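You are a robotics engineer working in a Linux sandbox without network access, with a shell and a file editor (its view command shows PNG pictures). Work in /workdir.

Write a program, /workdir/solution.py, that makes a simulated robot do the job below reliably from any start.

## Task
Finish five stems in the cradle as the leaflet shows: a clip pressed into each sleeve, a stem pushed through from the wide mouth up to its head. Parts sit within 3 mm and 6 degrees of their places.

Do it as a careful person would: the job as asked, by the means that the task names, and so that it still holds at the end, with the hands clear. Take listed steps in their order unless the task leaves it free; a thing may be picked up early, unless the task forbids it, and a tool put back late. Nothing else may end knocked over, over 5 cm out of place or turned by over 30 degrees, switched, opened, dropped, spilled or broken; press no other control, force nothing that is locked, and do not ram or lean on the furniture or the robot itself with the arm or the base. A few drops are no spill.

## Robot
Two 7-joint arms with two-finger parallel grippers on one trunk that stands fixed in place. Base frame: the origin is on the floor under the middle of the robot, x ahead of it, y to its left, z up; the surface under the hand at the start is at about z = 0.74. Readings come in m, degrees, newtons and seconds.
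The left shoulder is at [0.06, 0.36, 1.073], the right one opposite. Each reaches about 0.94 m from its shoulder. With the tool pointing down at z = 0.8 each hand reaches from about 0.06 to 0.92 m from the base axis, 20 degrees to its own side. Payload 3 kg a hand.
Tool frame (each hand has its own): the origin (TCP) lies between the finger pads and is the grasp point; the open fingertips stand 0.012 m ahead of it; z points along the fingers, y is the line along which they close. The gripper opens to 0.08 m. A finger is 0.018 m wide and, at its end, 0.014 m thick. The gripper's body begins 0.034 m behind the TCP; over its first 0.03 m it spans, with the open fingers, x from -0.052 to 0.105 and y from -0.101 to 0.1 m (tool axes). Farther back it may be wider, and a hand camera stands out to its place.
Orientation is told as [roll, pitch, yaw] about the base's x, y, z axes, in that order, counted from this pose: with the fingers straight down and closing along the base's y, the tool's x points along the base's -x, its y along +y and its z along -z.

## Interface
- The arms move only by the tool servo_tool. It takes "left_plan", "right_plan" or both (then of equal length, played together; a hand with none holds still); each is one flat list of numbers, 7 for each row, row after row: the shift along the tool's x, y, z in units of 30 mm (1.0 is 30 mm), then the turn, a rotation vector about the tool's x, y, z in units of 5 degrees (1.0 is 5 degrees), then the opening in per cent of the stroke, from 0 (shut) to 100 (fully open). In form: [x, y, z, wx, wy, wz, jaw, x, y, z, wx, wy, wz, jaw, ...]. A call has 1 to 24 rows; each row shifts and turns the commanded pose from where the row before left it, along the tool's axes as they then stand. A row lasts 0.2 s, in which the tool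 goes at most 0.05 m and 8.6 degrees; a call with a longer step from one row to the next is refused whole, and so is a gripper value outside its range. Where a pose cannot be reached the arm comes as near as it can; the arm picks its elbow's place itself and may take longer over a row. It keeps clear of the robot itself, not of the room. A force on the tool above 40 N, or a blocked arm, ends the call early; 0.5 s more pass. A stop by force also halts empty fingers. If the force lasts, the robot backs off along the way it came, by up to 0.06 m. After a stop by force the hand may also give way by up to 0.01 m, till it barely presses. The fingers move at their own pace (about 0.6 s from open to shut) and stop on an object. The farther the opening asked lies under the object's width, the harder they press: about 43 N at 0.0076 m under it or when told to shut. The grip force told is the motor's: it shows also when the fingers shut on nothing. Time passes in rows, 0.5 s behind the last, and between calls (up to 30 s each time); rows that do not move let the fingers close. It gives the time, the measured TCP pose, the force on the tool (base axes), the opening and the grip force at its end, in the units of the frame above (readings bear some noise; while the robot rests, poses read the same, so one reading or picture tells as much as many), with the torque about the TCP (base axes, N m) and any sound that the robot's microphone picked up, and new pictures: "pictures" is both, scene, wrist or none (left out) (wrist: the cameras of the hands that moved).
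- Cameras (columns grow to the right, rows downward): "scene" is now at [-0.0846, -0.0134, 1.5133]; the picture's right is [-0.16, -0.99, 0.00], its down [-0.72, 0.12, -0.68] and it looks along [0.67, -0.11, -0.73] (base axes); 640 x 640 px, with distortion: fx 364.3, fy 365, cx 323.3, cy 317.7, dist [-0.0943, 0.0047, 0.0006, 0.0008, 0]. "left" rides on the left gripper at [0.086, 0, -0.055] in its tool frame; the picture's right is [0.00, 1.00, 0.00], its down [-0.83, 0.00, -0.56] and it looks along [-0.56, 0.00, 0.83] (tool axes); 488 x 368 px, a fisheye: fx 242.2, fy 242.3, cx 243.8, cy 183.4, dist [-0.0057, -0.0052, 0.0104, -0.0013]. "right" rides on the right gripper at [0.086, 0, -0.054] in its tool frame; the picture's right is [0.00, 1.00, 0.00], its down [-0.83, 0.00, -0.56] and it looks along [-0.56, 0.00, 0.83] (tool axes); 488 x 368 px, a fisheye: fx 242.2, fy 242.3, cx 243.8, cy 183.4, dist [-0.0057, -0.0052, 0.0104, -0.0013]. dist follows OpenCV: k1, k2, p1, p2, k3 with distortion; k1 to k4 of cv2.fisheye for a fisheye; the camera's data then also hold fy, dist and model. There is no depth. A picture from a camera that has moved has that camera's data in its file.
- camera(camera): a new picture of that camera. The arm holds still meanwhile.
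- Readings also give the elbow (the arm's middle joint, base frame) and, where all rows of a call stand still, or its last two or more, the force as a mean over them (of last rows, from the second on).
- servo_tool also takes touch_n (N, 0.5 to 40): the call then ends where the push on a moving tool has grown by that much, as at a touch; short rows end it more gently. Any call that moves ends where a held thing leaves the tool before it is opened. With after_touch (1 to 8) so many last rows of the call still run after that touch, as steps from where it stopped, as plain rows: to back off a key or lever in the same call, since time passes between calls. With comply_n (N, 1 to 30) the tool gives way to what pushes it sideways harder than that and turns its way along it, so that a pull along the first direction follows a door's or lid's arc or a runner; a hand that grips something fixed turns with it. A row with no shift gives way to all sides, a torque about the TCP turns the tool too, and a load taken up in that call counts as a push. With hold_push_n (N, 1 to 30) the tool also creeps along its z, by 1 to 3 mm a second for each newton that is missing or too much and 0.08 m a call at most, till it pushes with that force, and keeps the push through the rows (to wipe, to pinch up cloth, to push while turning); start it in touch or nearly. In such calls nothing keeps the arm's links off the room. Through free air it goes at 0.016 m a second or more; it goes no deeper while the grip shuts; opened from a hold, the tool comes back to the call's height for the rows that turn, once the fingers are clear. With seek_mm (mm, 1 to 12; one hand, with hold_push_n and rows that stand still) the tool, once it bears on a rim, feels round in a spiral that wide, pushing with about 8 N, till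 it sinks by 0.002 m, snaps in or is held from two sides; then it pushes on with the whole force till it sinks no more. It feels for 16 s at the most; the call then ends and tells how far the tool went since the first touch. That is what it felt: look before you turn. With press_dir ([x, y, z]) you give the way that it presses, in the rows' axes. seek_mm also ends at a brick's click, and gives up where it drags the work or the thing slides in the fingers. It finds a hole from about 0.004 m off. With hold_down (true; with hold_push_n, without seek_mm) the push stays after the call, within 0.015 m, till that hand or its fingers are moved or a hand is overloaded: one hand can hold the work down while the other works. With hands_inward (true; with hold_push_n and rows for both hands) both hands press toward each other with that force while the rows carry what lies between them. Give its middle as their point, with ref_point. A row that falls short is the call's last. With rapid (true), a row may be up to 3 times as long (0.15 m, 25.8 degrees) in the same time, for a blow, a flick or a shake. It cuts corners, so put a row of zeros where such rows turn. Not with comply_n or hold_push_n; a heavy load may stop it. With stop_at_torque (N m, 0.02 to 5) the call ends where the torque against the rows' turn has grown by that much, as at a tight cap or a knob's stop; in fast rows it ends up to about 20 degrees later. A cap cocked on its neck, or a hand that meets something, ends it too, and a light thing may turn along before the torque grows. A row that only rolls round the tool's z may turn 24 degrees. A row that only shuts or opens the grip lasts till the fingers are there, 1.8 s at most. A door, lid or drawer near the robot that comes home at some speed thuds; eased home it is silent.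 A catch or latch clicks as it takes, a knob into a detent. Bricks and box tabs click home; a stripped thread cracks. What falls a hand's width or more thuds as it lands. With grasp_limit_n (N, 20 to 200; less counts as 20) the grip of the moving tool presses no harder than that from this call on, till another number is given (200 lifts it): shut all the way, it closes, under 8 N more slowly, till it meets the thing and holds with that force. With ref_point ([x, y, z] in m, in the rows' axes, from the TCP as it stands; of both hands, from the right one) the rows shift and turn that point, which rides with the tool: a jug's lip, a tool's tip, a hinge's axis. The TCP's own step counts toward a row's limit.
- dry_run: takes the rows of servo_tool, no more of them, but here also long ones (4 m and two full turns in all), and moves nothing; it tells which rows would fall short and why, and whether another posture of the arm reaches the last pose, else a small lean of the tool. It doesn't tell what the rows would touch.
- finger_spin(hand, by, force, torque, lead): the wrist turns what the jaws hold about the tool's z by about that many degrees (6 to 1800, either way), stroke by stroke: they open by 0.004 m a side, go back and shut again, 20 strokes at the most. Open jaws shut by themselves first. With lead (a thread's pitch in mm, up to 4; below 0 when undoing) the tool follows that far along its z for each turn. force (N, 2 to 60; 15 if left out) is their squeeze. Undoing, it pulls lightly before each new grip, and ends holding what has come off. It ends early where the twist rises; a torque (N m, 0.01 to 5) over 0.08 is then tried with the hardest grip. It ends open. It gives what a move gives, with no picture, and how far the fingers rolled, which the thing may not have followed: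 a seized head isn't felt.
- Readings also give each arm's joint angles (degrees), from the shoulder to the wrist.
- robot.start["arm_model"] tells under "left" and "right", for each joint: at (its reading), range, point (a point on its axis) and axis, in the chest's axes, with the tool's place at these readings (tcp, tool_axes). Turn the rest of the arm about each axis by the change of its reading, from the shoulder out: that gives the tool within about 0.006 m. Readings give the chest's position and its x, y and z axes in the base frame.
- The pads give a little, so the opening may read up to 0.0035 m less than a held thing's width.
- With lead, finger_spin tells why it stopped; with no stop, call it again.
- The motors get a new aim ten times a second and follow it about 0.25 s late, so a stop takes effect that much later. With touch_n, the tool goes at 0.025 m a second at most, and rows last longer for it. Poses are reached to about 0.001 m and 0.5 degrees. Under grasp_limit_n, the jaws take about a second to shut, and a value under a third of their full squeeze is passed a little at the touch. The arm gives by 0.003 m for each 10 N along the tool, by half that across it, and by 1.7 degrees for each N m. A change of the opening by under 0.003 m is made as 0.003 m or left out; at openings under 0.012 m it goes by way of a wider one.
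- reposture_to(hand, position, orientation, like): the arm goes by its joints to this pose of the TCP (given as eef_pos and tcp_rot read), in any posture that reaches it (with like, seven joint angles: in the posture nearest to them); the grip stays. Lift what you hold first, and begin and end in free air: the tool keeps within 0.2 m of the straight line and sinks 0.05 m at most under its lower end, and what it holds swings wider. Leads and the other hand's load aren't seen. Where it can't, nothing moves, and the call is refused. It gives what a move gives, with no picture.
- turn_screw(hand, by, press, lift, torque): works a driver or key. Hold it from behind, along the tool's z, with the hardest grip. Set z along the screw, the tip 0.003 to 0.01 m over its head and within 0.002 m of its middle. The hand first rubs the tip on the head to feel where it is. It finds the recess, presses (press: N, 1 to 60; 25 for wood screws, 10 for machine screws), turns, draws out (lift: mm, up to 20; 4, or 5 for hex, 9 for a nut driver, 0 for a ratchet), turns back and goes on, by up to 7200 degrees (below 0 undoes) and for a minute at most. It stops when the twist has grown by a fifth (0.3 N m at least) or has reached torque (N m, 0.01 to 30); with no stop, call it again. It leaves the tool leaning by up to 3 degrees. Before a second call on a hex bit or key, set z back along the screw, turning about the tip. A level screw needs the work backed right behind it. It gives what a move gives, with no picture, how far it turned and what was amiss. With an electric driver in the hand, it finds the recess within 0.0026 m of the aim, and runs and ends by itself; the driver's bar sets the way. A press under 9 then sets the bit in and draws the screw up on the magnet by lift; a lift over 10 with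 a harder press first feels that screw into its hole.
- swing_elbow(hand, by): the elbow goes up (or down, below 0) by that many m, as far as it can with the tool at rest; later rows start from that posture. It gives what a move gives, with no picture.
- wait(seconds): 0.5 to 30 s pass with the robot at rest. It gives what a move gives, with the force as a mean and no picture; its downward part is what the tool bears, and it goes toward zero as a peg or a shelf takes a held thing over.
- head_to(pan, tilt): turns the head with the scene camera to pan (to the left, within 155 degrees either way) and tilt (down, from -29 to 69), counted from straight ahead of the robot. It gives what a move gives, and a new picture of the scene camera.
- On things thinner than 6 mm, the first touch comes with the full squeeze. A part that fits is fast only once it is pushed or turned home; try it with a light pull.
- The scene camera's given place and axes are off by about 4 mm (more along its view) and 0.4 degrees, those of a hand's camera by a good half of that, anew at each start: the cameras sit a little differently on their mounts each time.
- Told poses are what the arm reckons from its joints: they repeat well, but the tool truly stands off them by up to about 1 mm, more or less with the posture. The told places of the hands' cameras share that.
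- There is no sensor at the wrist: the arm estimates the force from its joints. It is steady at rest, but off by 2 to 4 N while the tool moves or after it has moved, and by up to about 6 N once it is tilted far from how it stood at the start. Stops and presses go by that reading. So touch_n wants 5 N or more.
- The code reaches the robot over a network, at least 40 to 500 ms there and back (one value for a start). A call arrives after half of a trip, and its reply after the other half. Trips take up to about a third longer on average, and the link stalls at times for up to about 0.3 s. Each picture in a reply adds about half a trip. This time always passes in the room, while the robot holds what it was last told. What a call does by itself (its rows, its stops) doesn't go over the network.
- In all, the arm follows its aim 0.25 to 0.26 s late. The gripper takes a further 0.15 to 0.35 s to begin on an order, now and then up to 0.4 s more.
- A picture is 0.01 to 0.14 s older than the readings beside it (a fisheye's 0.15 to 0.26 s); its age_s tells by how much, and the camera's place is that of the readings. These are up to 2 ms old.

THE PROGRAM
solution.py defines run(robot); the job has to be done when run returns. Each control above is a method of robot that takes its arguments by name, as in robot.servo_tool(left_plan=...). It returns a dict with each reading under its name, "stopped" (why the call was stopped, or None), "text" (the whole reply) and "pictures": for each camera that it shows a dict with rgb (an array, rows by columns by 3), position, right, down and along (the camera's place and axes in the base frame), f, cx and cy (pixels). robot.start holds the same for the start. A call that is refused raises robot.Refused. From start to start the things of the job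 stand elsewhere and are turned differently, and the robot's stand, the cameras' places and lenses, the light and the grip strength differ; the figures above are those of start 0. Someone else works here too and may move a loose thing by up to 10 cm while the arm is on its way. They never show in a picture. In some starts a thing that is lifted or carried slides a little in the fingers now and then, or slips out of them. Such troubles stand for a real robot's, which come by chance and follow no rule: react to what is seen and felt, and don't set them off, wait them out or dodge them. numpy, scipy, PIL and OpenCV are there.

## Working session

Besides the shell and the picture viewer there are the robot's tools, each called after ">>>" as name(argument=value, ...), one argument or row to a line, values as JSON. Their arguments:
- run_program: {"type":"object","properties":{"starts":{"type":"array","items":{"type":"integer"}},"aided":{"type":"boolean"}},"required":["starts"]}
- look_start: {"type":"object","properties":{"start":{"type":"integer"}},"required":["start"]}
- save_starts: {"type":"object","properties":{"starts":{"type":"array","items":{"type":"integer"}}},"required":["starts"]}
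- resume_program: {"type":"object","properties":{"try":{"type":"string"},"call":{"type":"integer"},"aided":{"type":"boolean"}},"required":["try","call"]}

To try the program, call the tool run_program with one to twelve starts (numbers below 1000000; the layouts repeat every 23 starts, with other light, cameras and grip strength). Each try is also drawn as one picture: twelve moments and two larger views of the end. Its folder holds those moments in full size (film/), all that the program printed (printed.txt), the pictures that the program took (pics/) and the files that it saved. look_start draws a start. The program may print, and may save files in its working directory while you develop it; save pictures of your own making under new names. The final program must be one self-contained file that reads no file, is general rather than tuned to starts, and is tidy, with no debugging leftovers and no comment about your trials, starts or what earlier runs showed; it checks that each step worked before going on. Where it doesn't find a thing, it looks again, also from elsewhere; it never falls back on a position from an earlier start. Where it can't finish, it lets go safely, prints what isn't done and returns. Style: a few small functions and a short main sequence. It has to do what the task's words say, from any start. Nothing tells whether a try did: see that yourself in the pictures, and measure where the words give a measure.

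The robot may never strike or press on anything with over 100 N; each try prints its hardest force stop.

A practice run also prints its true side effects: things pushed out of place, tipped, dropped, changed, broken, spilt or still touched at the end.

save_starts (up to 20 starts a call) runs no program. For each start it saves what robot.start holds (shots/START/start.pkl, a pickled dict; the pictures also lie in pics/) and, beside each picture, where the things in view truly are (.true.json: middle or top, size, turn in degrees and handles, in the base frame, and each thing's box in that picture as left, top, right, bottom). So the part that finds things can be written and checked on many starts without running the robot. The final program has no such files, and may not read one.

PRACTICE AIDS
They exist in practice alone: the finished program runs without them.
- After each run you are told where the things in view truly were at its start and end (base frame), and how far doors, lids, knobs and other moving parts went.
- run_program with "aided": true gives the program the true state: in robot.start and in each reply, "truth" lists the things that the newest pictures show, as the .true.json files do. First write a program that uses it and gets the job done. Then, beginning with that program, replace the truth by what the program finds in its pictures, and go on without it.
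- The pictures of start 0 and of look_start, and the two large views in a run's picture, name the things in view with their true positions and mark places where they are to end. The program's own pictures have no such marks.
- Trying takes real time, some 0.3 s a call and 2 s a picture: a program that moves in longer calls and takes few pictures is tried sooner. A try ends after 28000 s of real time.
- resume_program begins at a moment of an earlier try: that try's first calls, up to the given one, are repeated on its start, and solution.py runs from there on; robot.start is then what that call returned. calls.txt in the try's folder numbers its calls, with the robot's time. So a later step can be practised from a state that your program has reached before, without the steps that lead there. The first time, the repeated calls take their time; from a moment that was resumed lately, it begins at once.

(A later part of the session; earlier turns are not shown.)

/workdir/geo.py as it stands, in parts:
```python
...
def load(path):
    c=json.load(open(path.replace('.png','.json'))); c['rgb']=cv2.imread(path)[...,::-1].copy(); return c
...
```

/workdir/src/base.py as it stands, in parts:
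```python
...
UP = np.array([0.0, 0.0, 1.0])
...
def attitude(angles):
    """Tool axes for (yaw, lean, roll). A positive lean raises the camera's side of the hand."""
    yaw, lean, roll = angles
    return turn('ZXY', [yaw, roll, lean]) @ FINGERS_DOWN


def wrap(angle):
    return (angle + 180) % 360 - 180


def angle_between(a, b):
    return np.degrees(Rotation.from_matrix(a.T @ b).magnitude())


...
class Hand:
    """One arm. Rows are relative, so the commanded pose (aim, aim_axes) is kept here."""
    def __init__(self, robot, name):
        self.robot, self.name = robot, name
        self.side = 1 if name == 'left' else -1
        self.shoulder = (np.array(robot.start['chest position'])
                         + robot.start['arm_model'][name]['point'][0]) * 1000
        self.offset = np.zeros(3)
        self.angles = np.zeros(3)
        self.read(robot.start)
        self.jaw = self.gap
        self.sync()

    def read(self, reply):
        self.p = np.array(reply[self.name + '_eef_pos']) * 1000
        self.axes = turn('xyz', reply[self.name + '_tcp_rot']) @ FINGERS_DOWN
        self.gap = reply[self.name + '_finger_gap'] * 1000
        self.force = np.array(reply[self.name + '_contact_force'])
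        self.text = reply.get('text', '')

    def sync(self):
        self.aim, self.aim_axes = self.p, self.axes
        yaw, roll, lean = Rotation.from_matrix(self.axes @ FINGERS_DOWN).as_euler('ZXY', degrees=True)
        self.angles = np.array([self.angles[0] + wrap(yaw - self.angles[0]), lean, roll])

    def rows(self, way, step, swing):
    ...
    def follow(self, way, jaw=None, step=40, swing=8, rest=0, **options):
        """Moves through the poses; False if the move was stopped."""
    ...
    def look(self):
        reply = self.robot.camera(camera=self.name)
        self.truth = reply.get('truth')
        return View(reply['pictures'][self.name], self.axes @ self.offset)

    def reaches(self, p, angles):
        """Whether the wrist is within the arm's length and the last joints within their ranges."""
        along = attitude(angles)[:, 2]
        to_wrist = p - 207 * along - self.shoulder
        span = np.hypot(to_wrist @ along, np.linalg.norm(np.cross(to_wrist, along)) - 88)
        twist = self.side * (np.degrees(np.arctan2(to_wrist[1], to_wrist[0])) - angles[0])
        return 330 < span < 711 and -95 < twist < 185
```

>>> run_program(
  starts=[1,2,3,4],
  aided=true,
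)

```text
start 1: the program ran to its end; ended at 34 s after 32 calls; force stops 0; side effects: none; picture: runs/017_start1/film.png
truly, at the start (base frame, m): bare sleeve middle [0.703, 0.214, 0.748], turned -141.0 degrees; bare stem middle [0.747, -0.2, 0.755], turned -2.0 degrees; bare sleeve middle [0.74, 0.365, 0.748], turned -48.0 degrees; bare stem middle [0.744, -0.235, 0.755], turned -4.0 degrees; bare sleeve middle [0.85, 0.322, 0.748], turned -2.0 degrees; bare stem middle [0.741, -0.271, 0.755], turned -5.0 degrees; bare sleeve middle [0.589, 0.257, 0.748], turned -165.0 degrees; bare stem middle [0.738, -0.307, 0.755], turned -6.0 degrees; bare sleeve middle [0.823, 0.198, 0.748], turned -94.0 degrees; bare stem middle [0.735, -0.342, 0.755], turned -8.0 degrees; roller clip middle [0.594, 0.156, 0.742], turned 160.0 degrees; roller clip middle [0.629, -0.125, 0.742], turned 143.0 degrees; tied white cord middle [0.579, -0.234, 0.745]; tied white cord middle [0.575, -0.269, 0.745]; tied white cord middle [0.583, -0.202, 0.745]; tied white cord middle [0.571, -0.304, 0.744]
truly, at the end (base frame, m): bare sleeve middle [0.703, 0.214, 0.748], turned -141.0 degrees; bare stem middle [0.747, -0.2, 0.755], turned -2.0 degrees; bare sleeve middle [0.74, 0.365, 0.748], turned -48.0 degrees; bare stem middle [0.744, -0.235, 0.755], turned -4.0 degrees; bare sleeve middle [0.85, 0.322, 0.748], turned -2.0 degrees; bare stem middle [0.741, -0.271, 0.755], turned -5.0 degrees; bare sleeve middle [0.589, 0.257, 0.748], turned -165.0 degrees; bare stem middle [0.738, -0.307, 0.755], turned -6.0 degrees; bare sleeve middle [0.823, 0.198, 0.748], turned -94.0 degrees; bare stem middle [0.735, -0.342, 0.755], turned -8.0 degrees; roller clip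 middle [0.594, 0.156, 0.742], turned 160.0 degrees; roller clip middle [0.629, -0.125, 0.742], turned 143.0 degrees; clip bar middle [0.597, 0.033, 0.746], turned -90.0 degrees; tied white cord middle [0.568, -0.336, 0.744]; tied white cord middle [0.571, -0.304, 0.744]; tied white cord middle [0.575, -0.269, 0.745]
truly, parts that move: flat brown box right lid wing turns from 90 (shut) to 0 (open) degrees: 0 at the start, 0 to 0 on the way, 0 at the end; flat brown box lid flap turns from 90 (shut) to 0 (open) degrees: 0 at the start, 0 to 0 on the way, 0 at the end; flat brown box right back ear turns from 90 (shut) to 0 (open) degrees: 0 at the start, 0 to 0 on the way, 0 at the end; flat brown box lid turns from 90 (shut) to 0 (open) degrees: 0 at the start, 0 to 0 on the way, 0 at the end; white tip turns from 0 (shut) to 90 (open) degrees: 3 at the start, 3 to 4 on the way, 4 at the end; flat brown box left lid wing turns from 90 (shut) to 0 (open) degrees: 0 at the start, 0 to 0 on the way, 0 at the end
p.float64(85.2), array([ 829.20369066, -208.7710871 ,  889.37301984]), array([100.,  20.,   0.])) t: 8.6
left_eef_pos: [0.55, 0.4798, 0.9998]
left_tcp_rot: [0.0, 0.0, -0.1]
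left_contact_force: [0.9, 0.1, 1.0]
left_ft_torque: [-0.12, 0.22, 0.07]
left_finger_gap: 0.0799
left_grip_force: 0.1
left_joi
stopped right [815.0, -87.0, 740] (np.float64(98.6659620144211), array([ 825.79630934, -148.2289129 ,  801.37301984]), array([-80.,  20.,   0.])) t: 9.7
left_eef_pos: [0.5501, 0.4799, 0.9997]
left_tcp_rot: [0.0, 0.0, -0.1]
left_contact_force: [1.4, -0.3, 0.9]
left_ft_torque: [-0.08, 0.24, 0.08]
left_finger_gap: 0.0799
left_grip_force: 0.0
left_
stopped left [840, 130, 740] (np.float64(115.0), array([840.        , 152.27386361, 870.65149724]), array([90., 45.,  0.])) t: 20.6
left_eef_pos: [0.7548, 0.137, 0.883]
left_tcp_rot: [0.1, 27.2, 26.4]
left_contact_force: [2.3, -0.8, 1.2]
left_ft_torque: [-0.01, 0.29, 0.09]
left_finger_gap: 0.0799
left_grip_force: 0.1
left_
stopped left [856.0, 61.0, 740] (np.float64(240.0), array([802.15619764,  29.91326621, 801.37301984]), array([-150.,   20.,    0.])) t: 25.2
left_eef_pos: [0.835, 0.3559, 0.8806]
left_tcp_rot: [-0.2, 20.1, 65.9]
left_contact_force: [2.6, -1.2, 2.1]
left_ft_torque: [-0.02, 0.19, -0.01]
left_finger_gap: 0.0799
left_grip_force: 0.1
le
stopped left [850.0, 322.0, 740] (np.float64(114.03126781489186), array([787.82653242, 322.        , 801.37301984]), array([-180.,   20.,    0.])) t: 28.8
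left_eef_pos: [0.7956, 0.3285, 0.8156]
left_tcp_rot: [0.2, 19.8, 160.1]
left_contact_force: [0.3, -0.5, -0.1]
left_ft_torque: [0.04, 0.28, -0.02]
left_finger_gap: 0.0799
left_grip_force: 0.0
l
stopped left [823.0, 198.0, 740] (np.float64(9.96774782763839), array([761.7710871 , 208.79630934, 801.37301984]), array([-190.,   20.,    0.])) t: 29.9
left_eef_pos: [0.7948, 0.3234, 0.8163]
left_tcp_rot: [0.0, 20.2, 160.0]
left_contact_force: [1.1, -0.3, 0.5]
left_ft_torque: [0.06, 0.46, -0.02]
left_finger_gap: 0.0799
left_grip_force: 0.0
le
stopped left [761.0, 129.0, 740] (np.float64(0.0), array([702.57605131, 150.26457829, 801.37301984]), array([-200.,   20.,    0.])) t: 30.9
left_eef_pos: [0.7902, 0.315, 0.8155]
left_tcp_rot: [-0.1, 20.2, 160.1]
left_contact_force: [1.9, 0.5, 0.6]
left_ft_torque: [-0.09, 0.43, -0.09]
left_finger_gap: 0.0799
left_grip_force: 0.1
le
clips [((0.594, 0.156, 0.742), 160.0), ((0.629, -0.125, 0.742), 143.0), ((0.815, -0.087, 0.742), -88.0), ((0.856, 0.061, 0.75), -146.0), ((0.761, 0.129, 0.75), 132.0)]

start 2: the program ran to its end; ended at 37 s after 32 calls; force stops 0; side effects: none; picture: runs/017_start2/film.png
truly, at the start (base frame, m): bare sleeve middle [0.585, 0.289, 0.748], turned -20.0 degrees; bare stem middle [0.701, -0.081, 0.755], turned 19.0 degrees; bare sleeve middle [0.913, 0.423, 0.748], turned 54.0 degrees; bare stem middle [0.711, -0.115, 0.755], turned 17.0 degrees; bare sleeve middle [0.636, 0.45, 0.748], turned -141.0 degrees; bare stem middle [0.721, -0.149, 0.755], turned 16.0 degrees; bare sleeve middle [0.716, 0.28, 0.748], turned 165.0 degrees; bare stem middle [0.731, -0.184, 0.755], turned 15.0 degrees; bare sleeve middle [0.683, 0.376, 0.748], turned -169.0 degrees; bare stem middle [0.741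, -0.218, 0.755], turned 13.0 degrees; roller clip middle [0.566, -0.016, 0.742], turned -7.0 degrees; roller clip middle [0.577, 0.017, 0.742], turned 49.0 degrees; tied white cord middle [0.557, -0.172, 0.744]; tied white cord middle [0.565, -0.206, 0.745]; tied white cord middle [0.549, -0.141, 0.744]; tied white cord middle [0.574, -0.24, 0.744]
truly, at the end (base frame, m): bare sleeve middle [0.585, 0.289, 0.748], turned -20.0 degrees; bare stem middle [0.701, -0.081, 0.755], turned 19.0 degrees; bare sleeve middle [0.913, 0.423, 0.748], turned 54.0 degrees; bare stem middle [0.711, -0.115, 0.755], turned 17.0 degrees; bare sleeve middle [0.636, 0.45, 0.748], turned -141.0 degrees; bare stem middle [0.721, -0.149, 0.755], turned 16.0 degrees; bare sleeve middle [0.716, 0.28, 0.748], turned 165.0 degrees; bare stem middle [0.731, -0.184, 0.755], turned 15.0 degrees; bare sleeve middle [0.683, 0.376, 0.748], turned -169.0 degrees; bare stem middle [0.741, -0.218, 0.755], turned 13.0 degrees; roller clip middle [0.715, 0.011, 0.742], turned 125.0 degrees; roller clip middle [0.627, 0.009, 0.742], turned 96.0 degrees; roller clip middle [0.834, 0.16, 0.75], turned -145.0 degrees; roller clip middle [0.566, -0.016, 0.742], turned -7.0 degrees; roller clip middle [0.577, 0.017, 0.742], turned 49.0 degrees; clip bar middle [0.597, 0.133, 0.746], turned -90.0 degrees
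truly, parts that move: white tip turns from 0 (shut) to 90 (open) degrees: 4 at the start, 4 to 4 on the way, 4 at the end; white tip turns from 0 (shut) to 90 (open) degrees: 4 at the start, 4 to 4 on the way, 4 at the end; white tip turns from 0 (shut) to 90 (open) degrees: -7 at the start, -7 to -7 on the way, -7 at the end; flat brown box right lid wing turns from 90 (shut) to 0 (open) degrees: 0 at the start, 0 to 0 on the way, 0 at the end; flat brown box lid flap turns from 90 (shut) to 0 (open) degrees: 0 at the start, 0 to 0 on the way, 0 at the end
740] (np.float64(85.00162219819165), array([ 829.20369066, -208.7710871 ,  889.37301984]), array([100.,  20.,   0.])) t: 8.7
left_eef_pos: [0.5499, 0.4795, 0.9996]
left_tcp_rot: [0.0, 0.0, 0.1]
left_contact_force: [-0.5, -0.8, -0.9]
left_ft_torque: [0.08, -0.18, 0.05]
left_finger_gap: 0.08
left_grip_force: 0.1
left_j
stopped left [840, 130, 740] (np.float64(115.0), array([840.        , 152.27386361, 870.65149724]), array([90., 45.,  0.])) t: 21.3
left_eef_pos: [0.7563, 0.1362, 0.8844]
left_tcp_rot: [-0.2, 27.1, 26.3]
left_contact_force: [-1.2, -1.0, 0.2]
left_ft_torque: [0.06, -0.07, 0.14]
left_finger_gap: 0.08
left_grip_force: 0.1
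lef
stopped left [913.0, 423.0, 740] (np.float64(220.0), array([873.03566539, 375.37236065, 801.37301984]), array([-130.,   20.,    0.])) t: 25.9
left_eef_pos: [0.841, 0.3905, 0.8816]
left_tcp_rot: [0.1, 20.0, 74.4]
left_contact_force: [-0.7, -1.6, 1.0]
left_ft_torque: [0.1, -0.04, 0.2]
left_finger_gap: 0.08
left_grip_force: 0.0
left_jo
stopped left [834.0, 160.0, 740] (np.float64(95.63420204499857), array([772.7710871 , 170.79630934, 801.37301984]), array([-190.,   20.,    0.])) t: 30.1
left_eef_pos: [0.7852, 0.216, 0.8172]
left_tcp_rot: [0.0, 19.8, 150.8]
left_contact_force: [-0.8, -1.9, -1.4]
left_ft_torque: [0.09, -0.32, 0.07]
left_finger_gap: 0.08
left_grip_force: 0.0
lef
stopped left [715.0, 11.0, 740] (np.float64(0.0), array([653.7710871 ,  21.79630934, 801.37301984]), array([-190.,   20.,    0.])) t: 34.0
left_eef_pos: [0.6556, 0.28, 0.8033]
left_tcp_rot: [0.0, 20.2, 170.0]
left_contact_force: [-1.1, -2.5, -1.8]
left_ft_torque: [0.19, -0.29, -0.08]
left_finger_gap: 0.08
left_grip_force: 0.1
lef
stopped left [627.0, 9.0, 740] (np.float64(0.0), array([565.7710871 ,  19.79630934, 801.37301984]), array([-190.,   20.,    0.])) t: 35.3
left_eef_pos: [0.6539, 0.2769, 0.8029]
left_tcp_rot: [0.1, 20.2, 170.1]
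left_contact_force: [-1.1, -1.6, -2.0]
left_ft_torque: [0.16, -0.27, 0.08]
left_finger_gap: 0.08
left_grip_force: 0.0
le
stopped left [577.0, 17.0, 740] (np.float64(0.0654701492192089), array([515.7710871 ,  27.79630934, 801.37301984]), array([-190.,   20.,    0.])) t: 36.5
left_eef_pos: [0.6518, 0.2732, 0.8039]
left_tcp_rot: [0.0, 20.7, 169.5]
left_contact_force: [-1.0, -0.9, -0.9]
left_ft_torque: [-0.12, -0.26, -0.01]
left_finger_gap: 0.08
left_grip_force: 0.1

clips [((0.715, 0.011, 0.742), 125.0), ((0.627, 0.009, 0.742), 96.0), ((0.834, 0.16, 0.75), -145.0), ((0.566, -0.016, 0.742), -7.0), ((0.577, 0.017, 0.742), 49.0)]

start 3: the program ran to its end; ended at 48 s after 32 calls; force stops 0; side effects: none; picture: runs/017_start3/film.png
truly, at the start (base frame, m): bare sleeve middle [0.741, 0.37, 0.748], turned -170.0 degrees; bare stem middle [0.741, -0.073, 0.755], turned -9.0 degrees; bare sleeve middle [0.606, 0.259, 0.748], turned 20.0 degrees; bare stem middle [0.733, -0.108, 0.755], turned -11.0 degrees; bare sleeve middle [0.669, 0.428, 0.748], turned -99.0 degrees; bare stem middle [0.726, -0.143, 0.755], turned -12.0 degrees; bare sleeve middle [0.652, 0.321, 0.748], turned 165.0 degrees; bare stem middle [0.719, -0.178, 0.755], turned -13.0 degrees; bare sleeve middle [0.79, 0.259, 0.748], turned 165.0 degrees; bare stem middle [0.712, -0.213, 0.755], turned -15.0 degrees; tied white cord middle [0.57, -0.086, 0.745]; tied white cord middle [0.562, -0.121, 0.744]; tied white cord middle [0.577, -0.055, 0.745]; tied white cord middle [0.554, -0.155, 0.743]; tied white cord middle [0.547, -0.186, 0.742]; clip bar middle [0.597, 0.083, 0.746], turned -90.0 degrees
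truly, at the end (base frame, m): bare sleeve middle [0.741, 0.37, 0.748], turned -170.0 degrees; bare stem middle [0.741, -0.073, 0.755], turned -9.0 degrees; bare sleeve middle [0.606, 0.259, 0.748], turned 20.0 degrees; bare stem middle [0.733, -0.108, 0.755], turned -11.0 degrees; bare sleeve middle [0.669, 0.428, 0.748], turned -99.0 degrees; bare stem middle [0.726, -0.143, 0.755], turned -12.0 degrees; bare sleeve middle [0.652, 0.321, 0.748], turned 165.0 degrees; bare stem middle [0.719, -0.178, 0.755], turned -13.0 degrees; bare sleeve middle [0.79, 0.259, 0.748], turned 165.0 degrees; bare stem middle [0.712, -0.213, 0.755], turned -15.0 degrees; roller clip middle [0.737, 0.127, 0.75], turned -12.0 degrees; roller clip middle [0.808, 0.094, 0.75], turned 151.0 degrees; roller clip middle [0.636, 0.21, 0.742], turned -68.0 degrees; roller clip middle [0.606, -0.064, 0.742], turned 149.0 degrees; clip bar middle [0.597, 0.083, 0.746], turned -90.0 degrees; flat brown box lid flap middle [0.715, 0.513, 0.741], turned to 0.0 degrees (shut 90.0, open 0.0)
truly, parts that move: flat brown box right lid wing turns from 90 (shut) to 0 (open) degrees: 0 at the start, 0 to 0 on the way, 0 at the end; flat brown box lid flap turns from 90 (shut) to 0 (open) degrees: 0 at the start, 0 to 0 on the way, 0 at the end; white tip turns from 0 (shut) to 90 (open) degrees: -5 at the start, -5 to -5 on the way, -5 at the end; white tip turns from 0 (shut) to 90 (open) degrees: 8 at the start, 8 to 8 on the way, 8 at the end; white tip turns from 0 (shut) to 90 (open) degrees: 4 at the start, 4 to 4 on the way, 4 at the end; flat brown box lid turns from 90 (shut) to 0 (open) degrees: 0 at the start, 0 to 0 on the way, 0 at the end; flat brown box left lid wing turns from 90 (shut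) to 0 (open) degrees: 0 at the start, 0 to 0 on the way, 0 at the end
stopped right [840, -70, 740] (np.float64(130.0), array([800.03566539, -22.37236065, 889.37301984]), array([130.,  20.,   0.])) t: 10.2
left_eef_pos: [0.55, 0.4792, 1.0001]
left_tcp_rot: [0.0, 0.0, 0.0]
left_contact_force: [-0.5, -0.4, -1.6]
left_ft_torque: [-0.09, -0.11, 0.12]
left_finger_gap: 0.0801
left_grip_force: 0.1
left
stopped right [840, -270, 740] (np.float64(85.16629044381878), array([ 829.20369066, -208.7710871 ,  889.37301984]), array([100.,  20.,   0.])) t: 11.8
left_eef_pos: [0.5501, 0.4791, 1.0002]
left_tcp_rot: [0.0, 0.0, 0.0]
left_contact_force: [-0.2, 0.2, -1.3]
left_ft_torque: [-0.06, -0.07, 0.1]
left_finger_gap: 0.0801
left_grip_force: 0.1
left
stopped left [840, 130, 740] (np.float64(115.0), array([840.        , 152.27386361, 870.65149724]), array([90., 45.,  0.])) t: 30.0
left_eef_pos: [0.7556, 0.1377, 0.8845]
left_tcp_rot: [-0.3, 27.3, 26.2]
left_contact_force: [0.0, 0.0, -0.7]
left_ft_torque: [-0.07, -0.1, 0.09]
left_finger_gap: 0.0801
left_grip_force: 0.1
le
clips [((0.737, 0.127, 0.75), -12.0), ((0.808, 0.094, 0.75), 151.0), ((0.555, -0.069, 0.742), -80.0), ((0.606, -0.064, 0.742), 149.0), ((0.636, 0.21, 0.742), -68.0)]

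start 4: the program ran to its end; ended at 34 s after 32 calls; force stops 0; side effects: none; picture: runs/017_start4/film.png
truly, at the start (base frame, m): bare sleeve middle [0.612, 0.29, 0.748], turned 143.0 degrees; bare stem middle [0.794, -0.162, 0.755], turned -6.0 degrees; bare sleeve middle [0.549, -0.072, 0.748], turned 87.0 degrees; bare stem middle [0.788, -0.197, 0.755], turned -8.0 degrees; bare sleeve middle [0.617, 0.191, 0.748], turned -8.0 degrees; bare stem middle [0.783, -0.233, 0.755], turned -9.0 degrees; bare sleeve middle [0.858, 0.134, 0.748], turned 154.0 degrees; bare stem middle [0.777, -0.268, 0.755], turned -10.0 degrees; bare sleeve middle [0.845, 0.253, 0.748], turned -103.0 degrees; bare stem middle [0.772, -0.304, 0.755], turned -12.0 degrees; roller clip middle [0.592, 0.115, 0.742], turned -10.0 degrees; roller clip middle [0.662, -0.006, 0.75], turned -22.0 degrees; roller clip middle [0.644, -0.145, 0.744], turned 70.0 degrees; tied white cord middle [0.618, -0.219, 0.745]; tied white cord middle [0.624, -0.185, 0.745]; tied white cord middle [0.611, -0.254, 0.744]
truly, at the end (base frame, m): bare sleeve middle [0.612, 0.29, 0.748], turned 143.0 degrees; bare stem middle [0.794, -0.162, 0.755], turned -6.0 degrees; bare sleeve middle [0.549, -0.072, 0.748], turned 87.0 degrees; bare stem middle [0.788, -0.197, 0.755], turned -8.0 degrees; bare sleeve middle [0.617, 0.191, 0.748], turned -8.0 degrees; bare stem middle [0.783, -0.233, 0.755], turned -9.0 degrees; bare sleeve middle [0.858, 0.134, 0.748], turned 154.0 degrees; bare stem middle [0.777, -0.268, 0.755], turned -10.0 degrees; bare sleeve middle [0.845, 0.253, 0.748], turned -103.0 degrees; bare stem middle [0.772, -0.304, 0.755], turned -12.0 degrees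; roller clip middle [0.592, 0.115, 0.742], turned -10.0 degrees; roller clip middle [0.777, 0.23, 0.742], turned 60.0 degrees; roller clip middle [0.719, 0.213, 0.742], turned 83.0 degrees; roller clip middle [0.662, -0.006, 0.75], turned -22.0 degrees; clip bar middle [0.597, -0.017, 0.746], turned -90.0 degrees; tied white cord middle [0.63, -0.153, 0.744]
truly, parts that move: flat brown box right lid wing turns from 90 (shut) to 0 (open) degrees: 0 at the start, 0 to 0 on the way, 0 at the end; flat brown box right back ear turns from 90 (shut) to 0 (open) degrees: 0 at the start, 0 to 0 on the way, 0 at the end; flat brown box lid turns from 90 (shut) to 0 (open) degrees: 0 at the start, 0 to 0 on the way, 0 at the end; flat brown box lid flap turns from 90 (shut) to 0 (open) degrees: 0 at the start, 0 to 0 on the way, 0 at the end; flat brown box left lid wing turns from 90 (shut) to 0 (open) degrees: 0 at the start, 0 to 0 on the way, 0 at the end
stopped right [840, -70, 740] (np.float64(130.0), array([800.03566539, -22.37236065, 889.37301984]), array([130.,  20.,   0.])) t: 6.9
left_eef_pos: [0.5497, 0.4793, 1.0001]
left_tcp_rot: [0.0, 0.0, 0.0]
left_contact_force: [-0.6, -0.4, 0.3]
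left_ft_torque: [0.03, 0.05, -0.05]
left_finger_gap: 0.0801
left_grip_force: 0.1
left_
stopped right [840, -270, 740] (np.float64(84.2), array([ 829.20369066, -208.7710871 ,  889.37301984]), array([100.,  20.,   0.])) t: 7.9
left_eef_pos: [0.5496, 0.4792, 1.0002]
left_tcp_rot: [0.0, 0.0, 0.0]
left_contact_force: [-0.6, -0.4, 0.8]
left_ft_torque: [0.01, 0.07, -0.02]
left_finger_gap: 0.0801
left_grip_force: 0.1
left_
stopped left [840, 130, 740] (np.float64(115.0), array([840.        , 152.27386361, 870.65149724]), array([90., 45.,  0.])) t: 23.9
left_eef_pos: [0.7554, 0.1364, 0.884]
left_tcp_rot: [0.2, 27.2, 26.6]
left_contact_force: [0.3, -1.6, -0.7]
left_ft_torque: [0.05, -0.03, -0.18]
left_finger_gap: 0.0801
left_grip_force: 0.1
le
stopped left [858.0, 134.0, 740] (np.float64(220.0), array([818.03566539,  86.37236065, 801.37301984]), array([-130.,   20.,    0.])) t: 27.7
left_eef_pos: [0.8371, 0.3627, 0.8803]
left_tcp_rot: [-0.1, 19.9, 68.6]
left_contact_force: [0.8, 0.8, -1.0]
left_ft_torque: [-0.12, 0.1, -0.01]
left_finger_gap: 0.0801
left_grip_force: 0.1
le
stopped left [777.0, 230.0, 740] (np.float64(101.36596201442109), array([715.7710871 , 240.79630934, 801.37301984]), array([-190.,   20.,    0.])) t: 31.1
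left_eef_pos: [0.7279, 0.2536, 0.8103]
left_tcp_rot: [0.5, 20.1, 160.5]
left_contact_force: [0.3, 1.3, -0.7]
left_ft_torque: [-0.18, 0.07, -0.02]
left_finger_gap: 0.0801
left_grip_force: 0.1
l
stopped left [719.0, 213.0, 740] (np.float64(9.671833694108159), array([657.7710871 , 223.79630934, 801.37301984]), array([-190.,   20.,    0.])) t: 32.1
left_eef_pos: [0.7252, 0.2509, 0.8098]
left_tcp_rot: [0.3, 20.0, 160.7]
left_contact_force: [-0.7, 0.8, 0.4]
left_ft_torque: [-0.11, -0.02, 0.09]
left_finger_gap: 0.0801
left_grip_force: 0.1
l
clips [((0.592, 0.115, 0.742), -10.0), ((0.777, 0.23, 0.742), 60.0), ((0.719, 0.213, 0.742), 83.0), ((0.662, -0.006, 0.75), -22.0), ((0.644, -0.145, 0.744), 70.0)]
```

```bash
cd /workdir; ls runs
```

```text
002_start1
004_start0
005_start0
006_start0
007_start0
008_start0
009_start0
010_start0
011_start0
012_start0
013_start0
014_start0
015_start0
016_start0
017_start1
017_start2
017_start3
017_start4
```

```bash
cd /workdir; python - <<'E'
import pickle,numpy as np
s=pickle.load(open('shots/0/start.pkl','rb'))
print(s['arm_model']['left'])
for l in pickle.load(open('runs/017_start1/log.pkl','rb')):
    from scipy.spatial.transform import Rotation as R
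    print(l['tag'],l['hand'],l['p'].round(),R.from_matrix(l['axes']@np.diag([-1,1,-1])).as_euler('ZXY',degrees=True).round())
E
cat runs/017_start1/calls.txt | tail -15
```

```text
{'at': [17.22, 11.51, 4.34, 100.0, -0.94, 68.52, 21.86], 'range': [[-164.0, 164.0], [-99.0, 99.0], [-164.0, 164.0], [6.0, 174.0], [-164.0, 164.0], [-33.0, 179.0], [-209.0, 119.0]], 'point': [[0.06, 0.36, 0.0], [0.06, 0.36, 0.0], [0.1202, 0.3413, 0.3096], [0.1954, 0.3115, 0.2932], [0.5556, 0.1687, 0.2294], [0.5556, 0.1687, 0.2294], [0.6374, 0.136, 0.1224]], 'axis': [[0.0, 0.0, -1.0], [0.296, 0.9552, 0.0], [-0.1906, 0.0591, -0.9799], [0.3661, 0.9305, -0.0151], [-0.8639, 0.3458, 0.3661], [0.3717, 0.9283, 0.0002], [-0.0002, -0.0002, 1.0]], 'slides': [False, False, False, False, False, False, False], 'tcp': [0.6374, 0.136, 0.0224], 'tool_axes': [[-1.0, -0.0007, -0.0002], [-0.0007, 1.0, 0.0002], [0.0002, 0.0002, -1.0]]}
survey right [ 722. -271.  889.] [-0. -0. 20.]
survey right [722. -71. 889.] [-0. -0. 20.]
survey right [730. -66. 889.] [15.  0. 20.]
survey right [732. -74. 889.] [19.  0. 20.]
roller clip right [734. -77. 886.] [15.  0. 20.]
roller clip right [ 690. -114.  802.] [10.  0. 20.]
survey left [723. 330. 890.] [ 0.  0. 20.]
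survey left [722. 130. 889.] [-0.  0. 20.]
survey left [755. 137. 883.] [26.  0. 27.]
survey left [840. 393. 889.] [90.  0. 20.]
roller clip left [835. 356. 881.] [66. -0. 20.]
bare sleeve left [796. 328. 816.] [160.   0.  20.]
bare sleeve left [795. 323. 816.] [160.   0.  20.]
roller clip left [790. 315. 816.] [160.  -0.  20.]
roller clip left [535. 178. 802.] [160.  -0.  20.]
18 19.0 s camera
19 20.6 s servo_tool
20 20.7 s camera
21 23.6 s servo_tool
22 23.7 s camera
23 25.2 s servo_tool
24 25.3 s camera
25 28.8 s servo_tool
26 28.9 s camera
27 29.9 s servo_tool
28 30.0 s camera
29 30.9 s servo_tool
30 31.0 s camera
31 33.3 s servo_tool
32 33.4 s camera
```

```bash
cd /workdir; python - <<'E'
s=open('src/base.py').read()
s=s.replace("""        self.text = reply.get('text', '')
""","""        self.twist = reply[self.name + '_joint angles'][6]
        self.text = reply['text']
""")
s=s.replace("""        self.angles = np.array([self.angles[0] + wrap(yaw - self.angles[0]), lean, roll])
""","""        rough = bearing(self.p - self.shoulder) + self.side * self.twist
        self.angles = np.array([rough + wrap(yaw - rough), lean, roll])
""")
s=s.replace("        self.angles = np.zeros(3)\n","")
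s=s.replace("(np.degrees(np.arctan2(to_wrist[1], to_wrist[0])) - angles[0])","(bearing(to_wrist) - angles[0])")
s=s.replace('''def angle_between''','''def bearing(vector):
    return np.degrees(np.arctan2(vector[1], vector[0]))


def angle_between''')
open('src/base.py','w').write(s)
E
cat > src/survey_exp.py <<'E'
import pickle
CAM=np.array([86,0,-54.5])
PTS=np.array([[107,20,-48],[107,-20,-48],[107,0,-79],[21,100,-34],[21,-100,-34],[-21,100,-34],[-21,-100,-34],[9,55,12],[9,-55,12],[-9,55,12],[-9,-55,12],[-52,0,-41]])
def wall(pts): return (pts[:,0]>900+(pts[:,2]-740)*0.55).any()
def travel(h,p,a):
    n=int(np.ceil(max(np.linalg.norm(p-h.aim)/38,np.linalg.norm(a-h.angles)/7.8,1))); way=[]
    for s in np.arange(n+1)/n:
        q=h.aim+(p-h.aim)*s; b=h.angles+(a-h.angles)*s; o=PTS@attitude(b).T
        q[2]=max(q[2],800-o[:,2].min()); inw=np.r_[(h.shoulder-q)[:2],0]; inw/=np.linalg.norm(inw)
        for _ in range(60):
            if h.reaches(q,b) and not wall(q+o): break
            q=q+4*inw
        way.append((q,b))
    return h.follow(way+[(p,a)],step=48,swing=8.4,rest=1)
def view_pose(h,point,height):
    best=None
    for yaw in np.arange(-220,221,10.):
        for lean in (20,10,34):
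            a=np.array([yaw,lean,0]); R=attitude(a); p=point+UP*height-R@CAM; pts=p+PTS@R.T
            if not h.reaches(p,a) or wall(pts) or pts[:,2].min()<785: continue
            c=abs(yaw-h.angles[0])+abs(lean-20)+0.3*abs(yaw+h.side*160)
            if best is None or c<best[0]: best=(c,p,a)
    return best
def run(robot):
    H={n:Hand(robot,n) for n in ('left','right')}; log=[]; things={}
    def shot(h,tag):
        v=h.look(); log.append(dict(tag=tag,hand=h.name,p=h.p,axes=h.axes,gap=h.gap,truth=h.truth,place=v.place))
        for t in h.truth:
            if t['name'] in('roller clip','bare sleeve'): things[tuple(t['centre'])]=t
    def visit(h,pt,height,tag):
        b=view_pose(h,np.array(pt,float),height)
        if b is None: print('no view',h.name,pt); return False
        if not travel(h,b[1],b[2]): print('stopped',h.name,pt,b[1:],h.text[-300:])
        shot(h,tag); return True
    done=set()
    for h,ys,xs in ((H['right'],(-250,-50),(660,840)),(H['left'],(350,150),(660,840))):
        other=H['left' if h.name=='right' else 'right']
        travel(other,np.array([550.,other.side*480,1000]),other.angles)
        for x,y in ((xs[0],ys[0]),(xs[0],ys[1]),(xs[1],ys[1]),(xs[1],ys[0])): visit(h,[x,y,740],230,'survey')
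        todo=[k for k in things if k not in done and (h.name=='left' or k[1]<0.02)]
        todo.sort(key=lambda k:-k[0])
        for k in todo:
            if things[k]['name']=='bare sleeve' and sum(things[d]['name']=='bare sleeve' for d in done)>=2: continue
            if visit(h,[k[0]*1000,k[1]*1000,740],142,things[k]['name']): done.add(k)
    pickle.dump(log,open('log.pkl','wb'))
E
cat src/base.py src/survey_exp.py > solution.py
```

```text
(no output)
```

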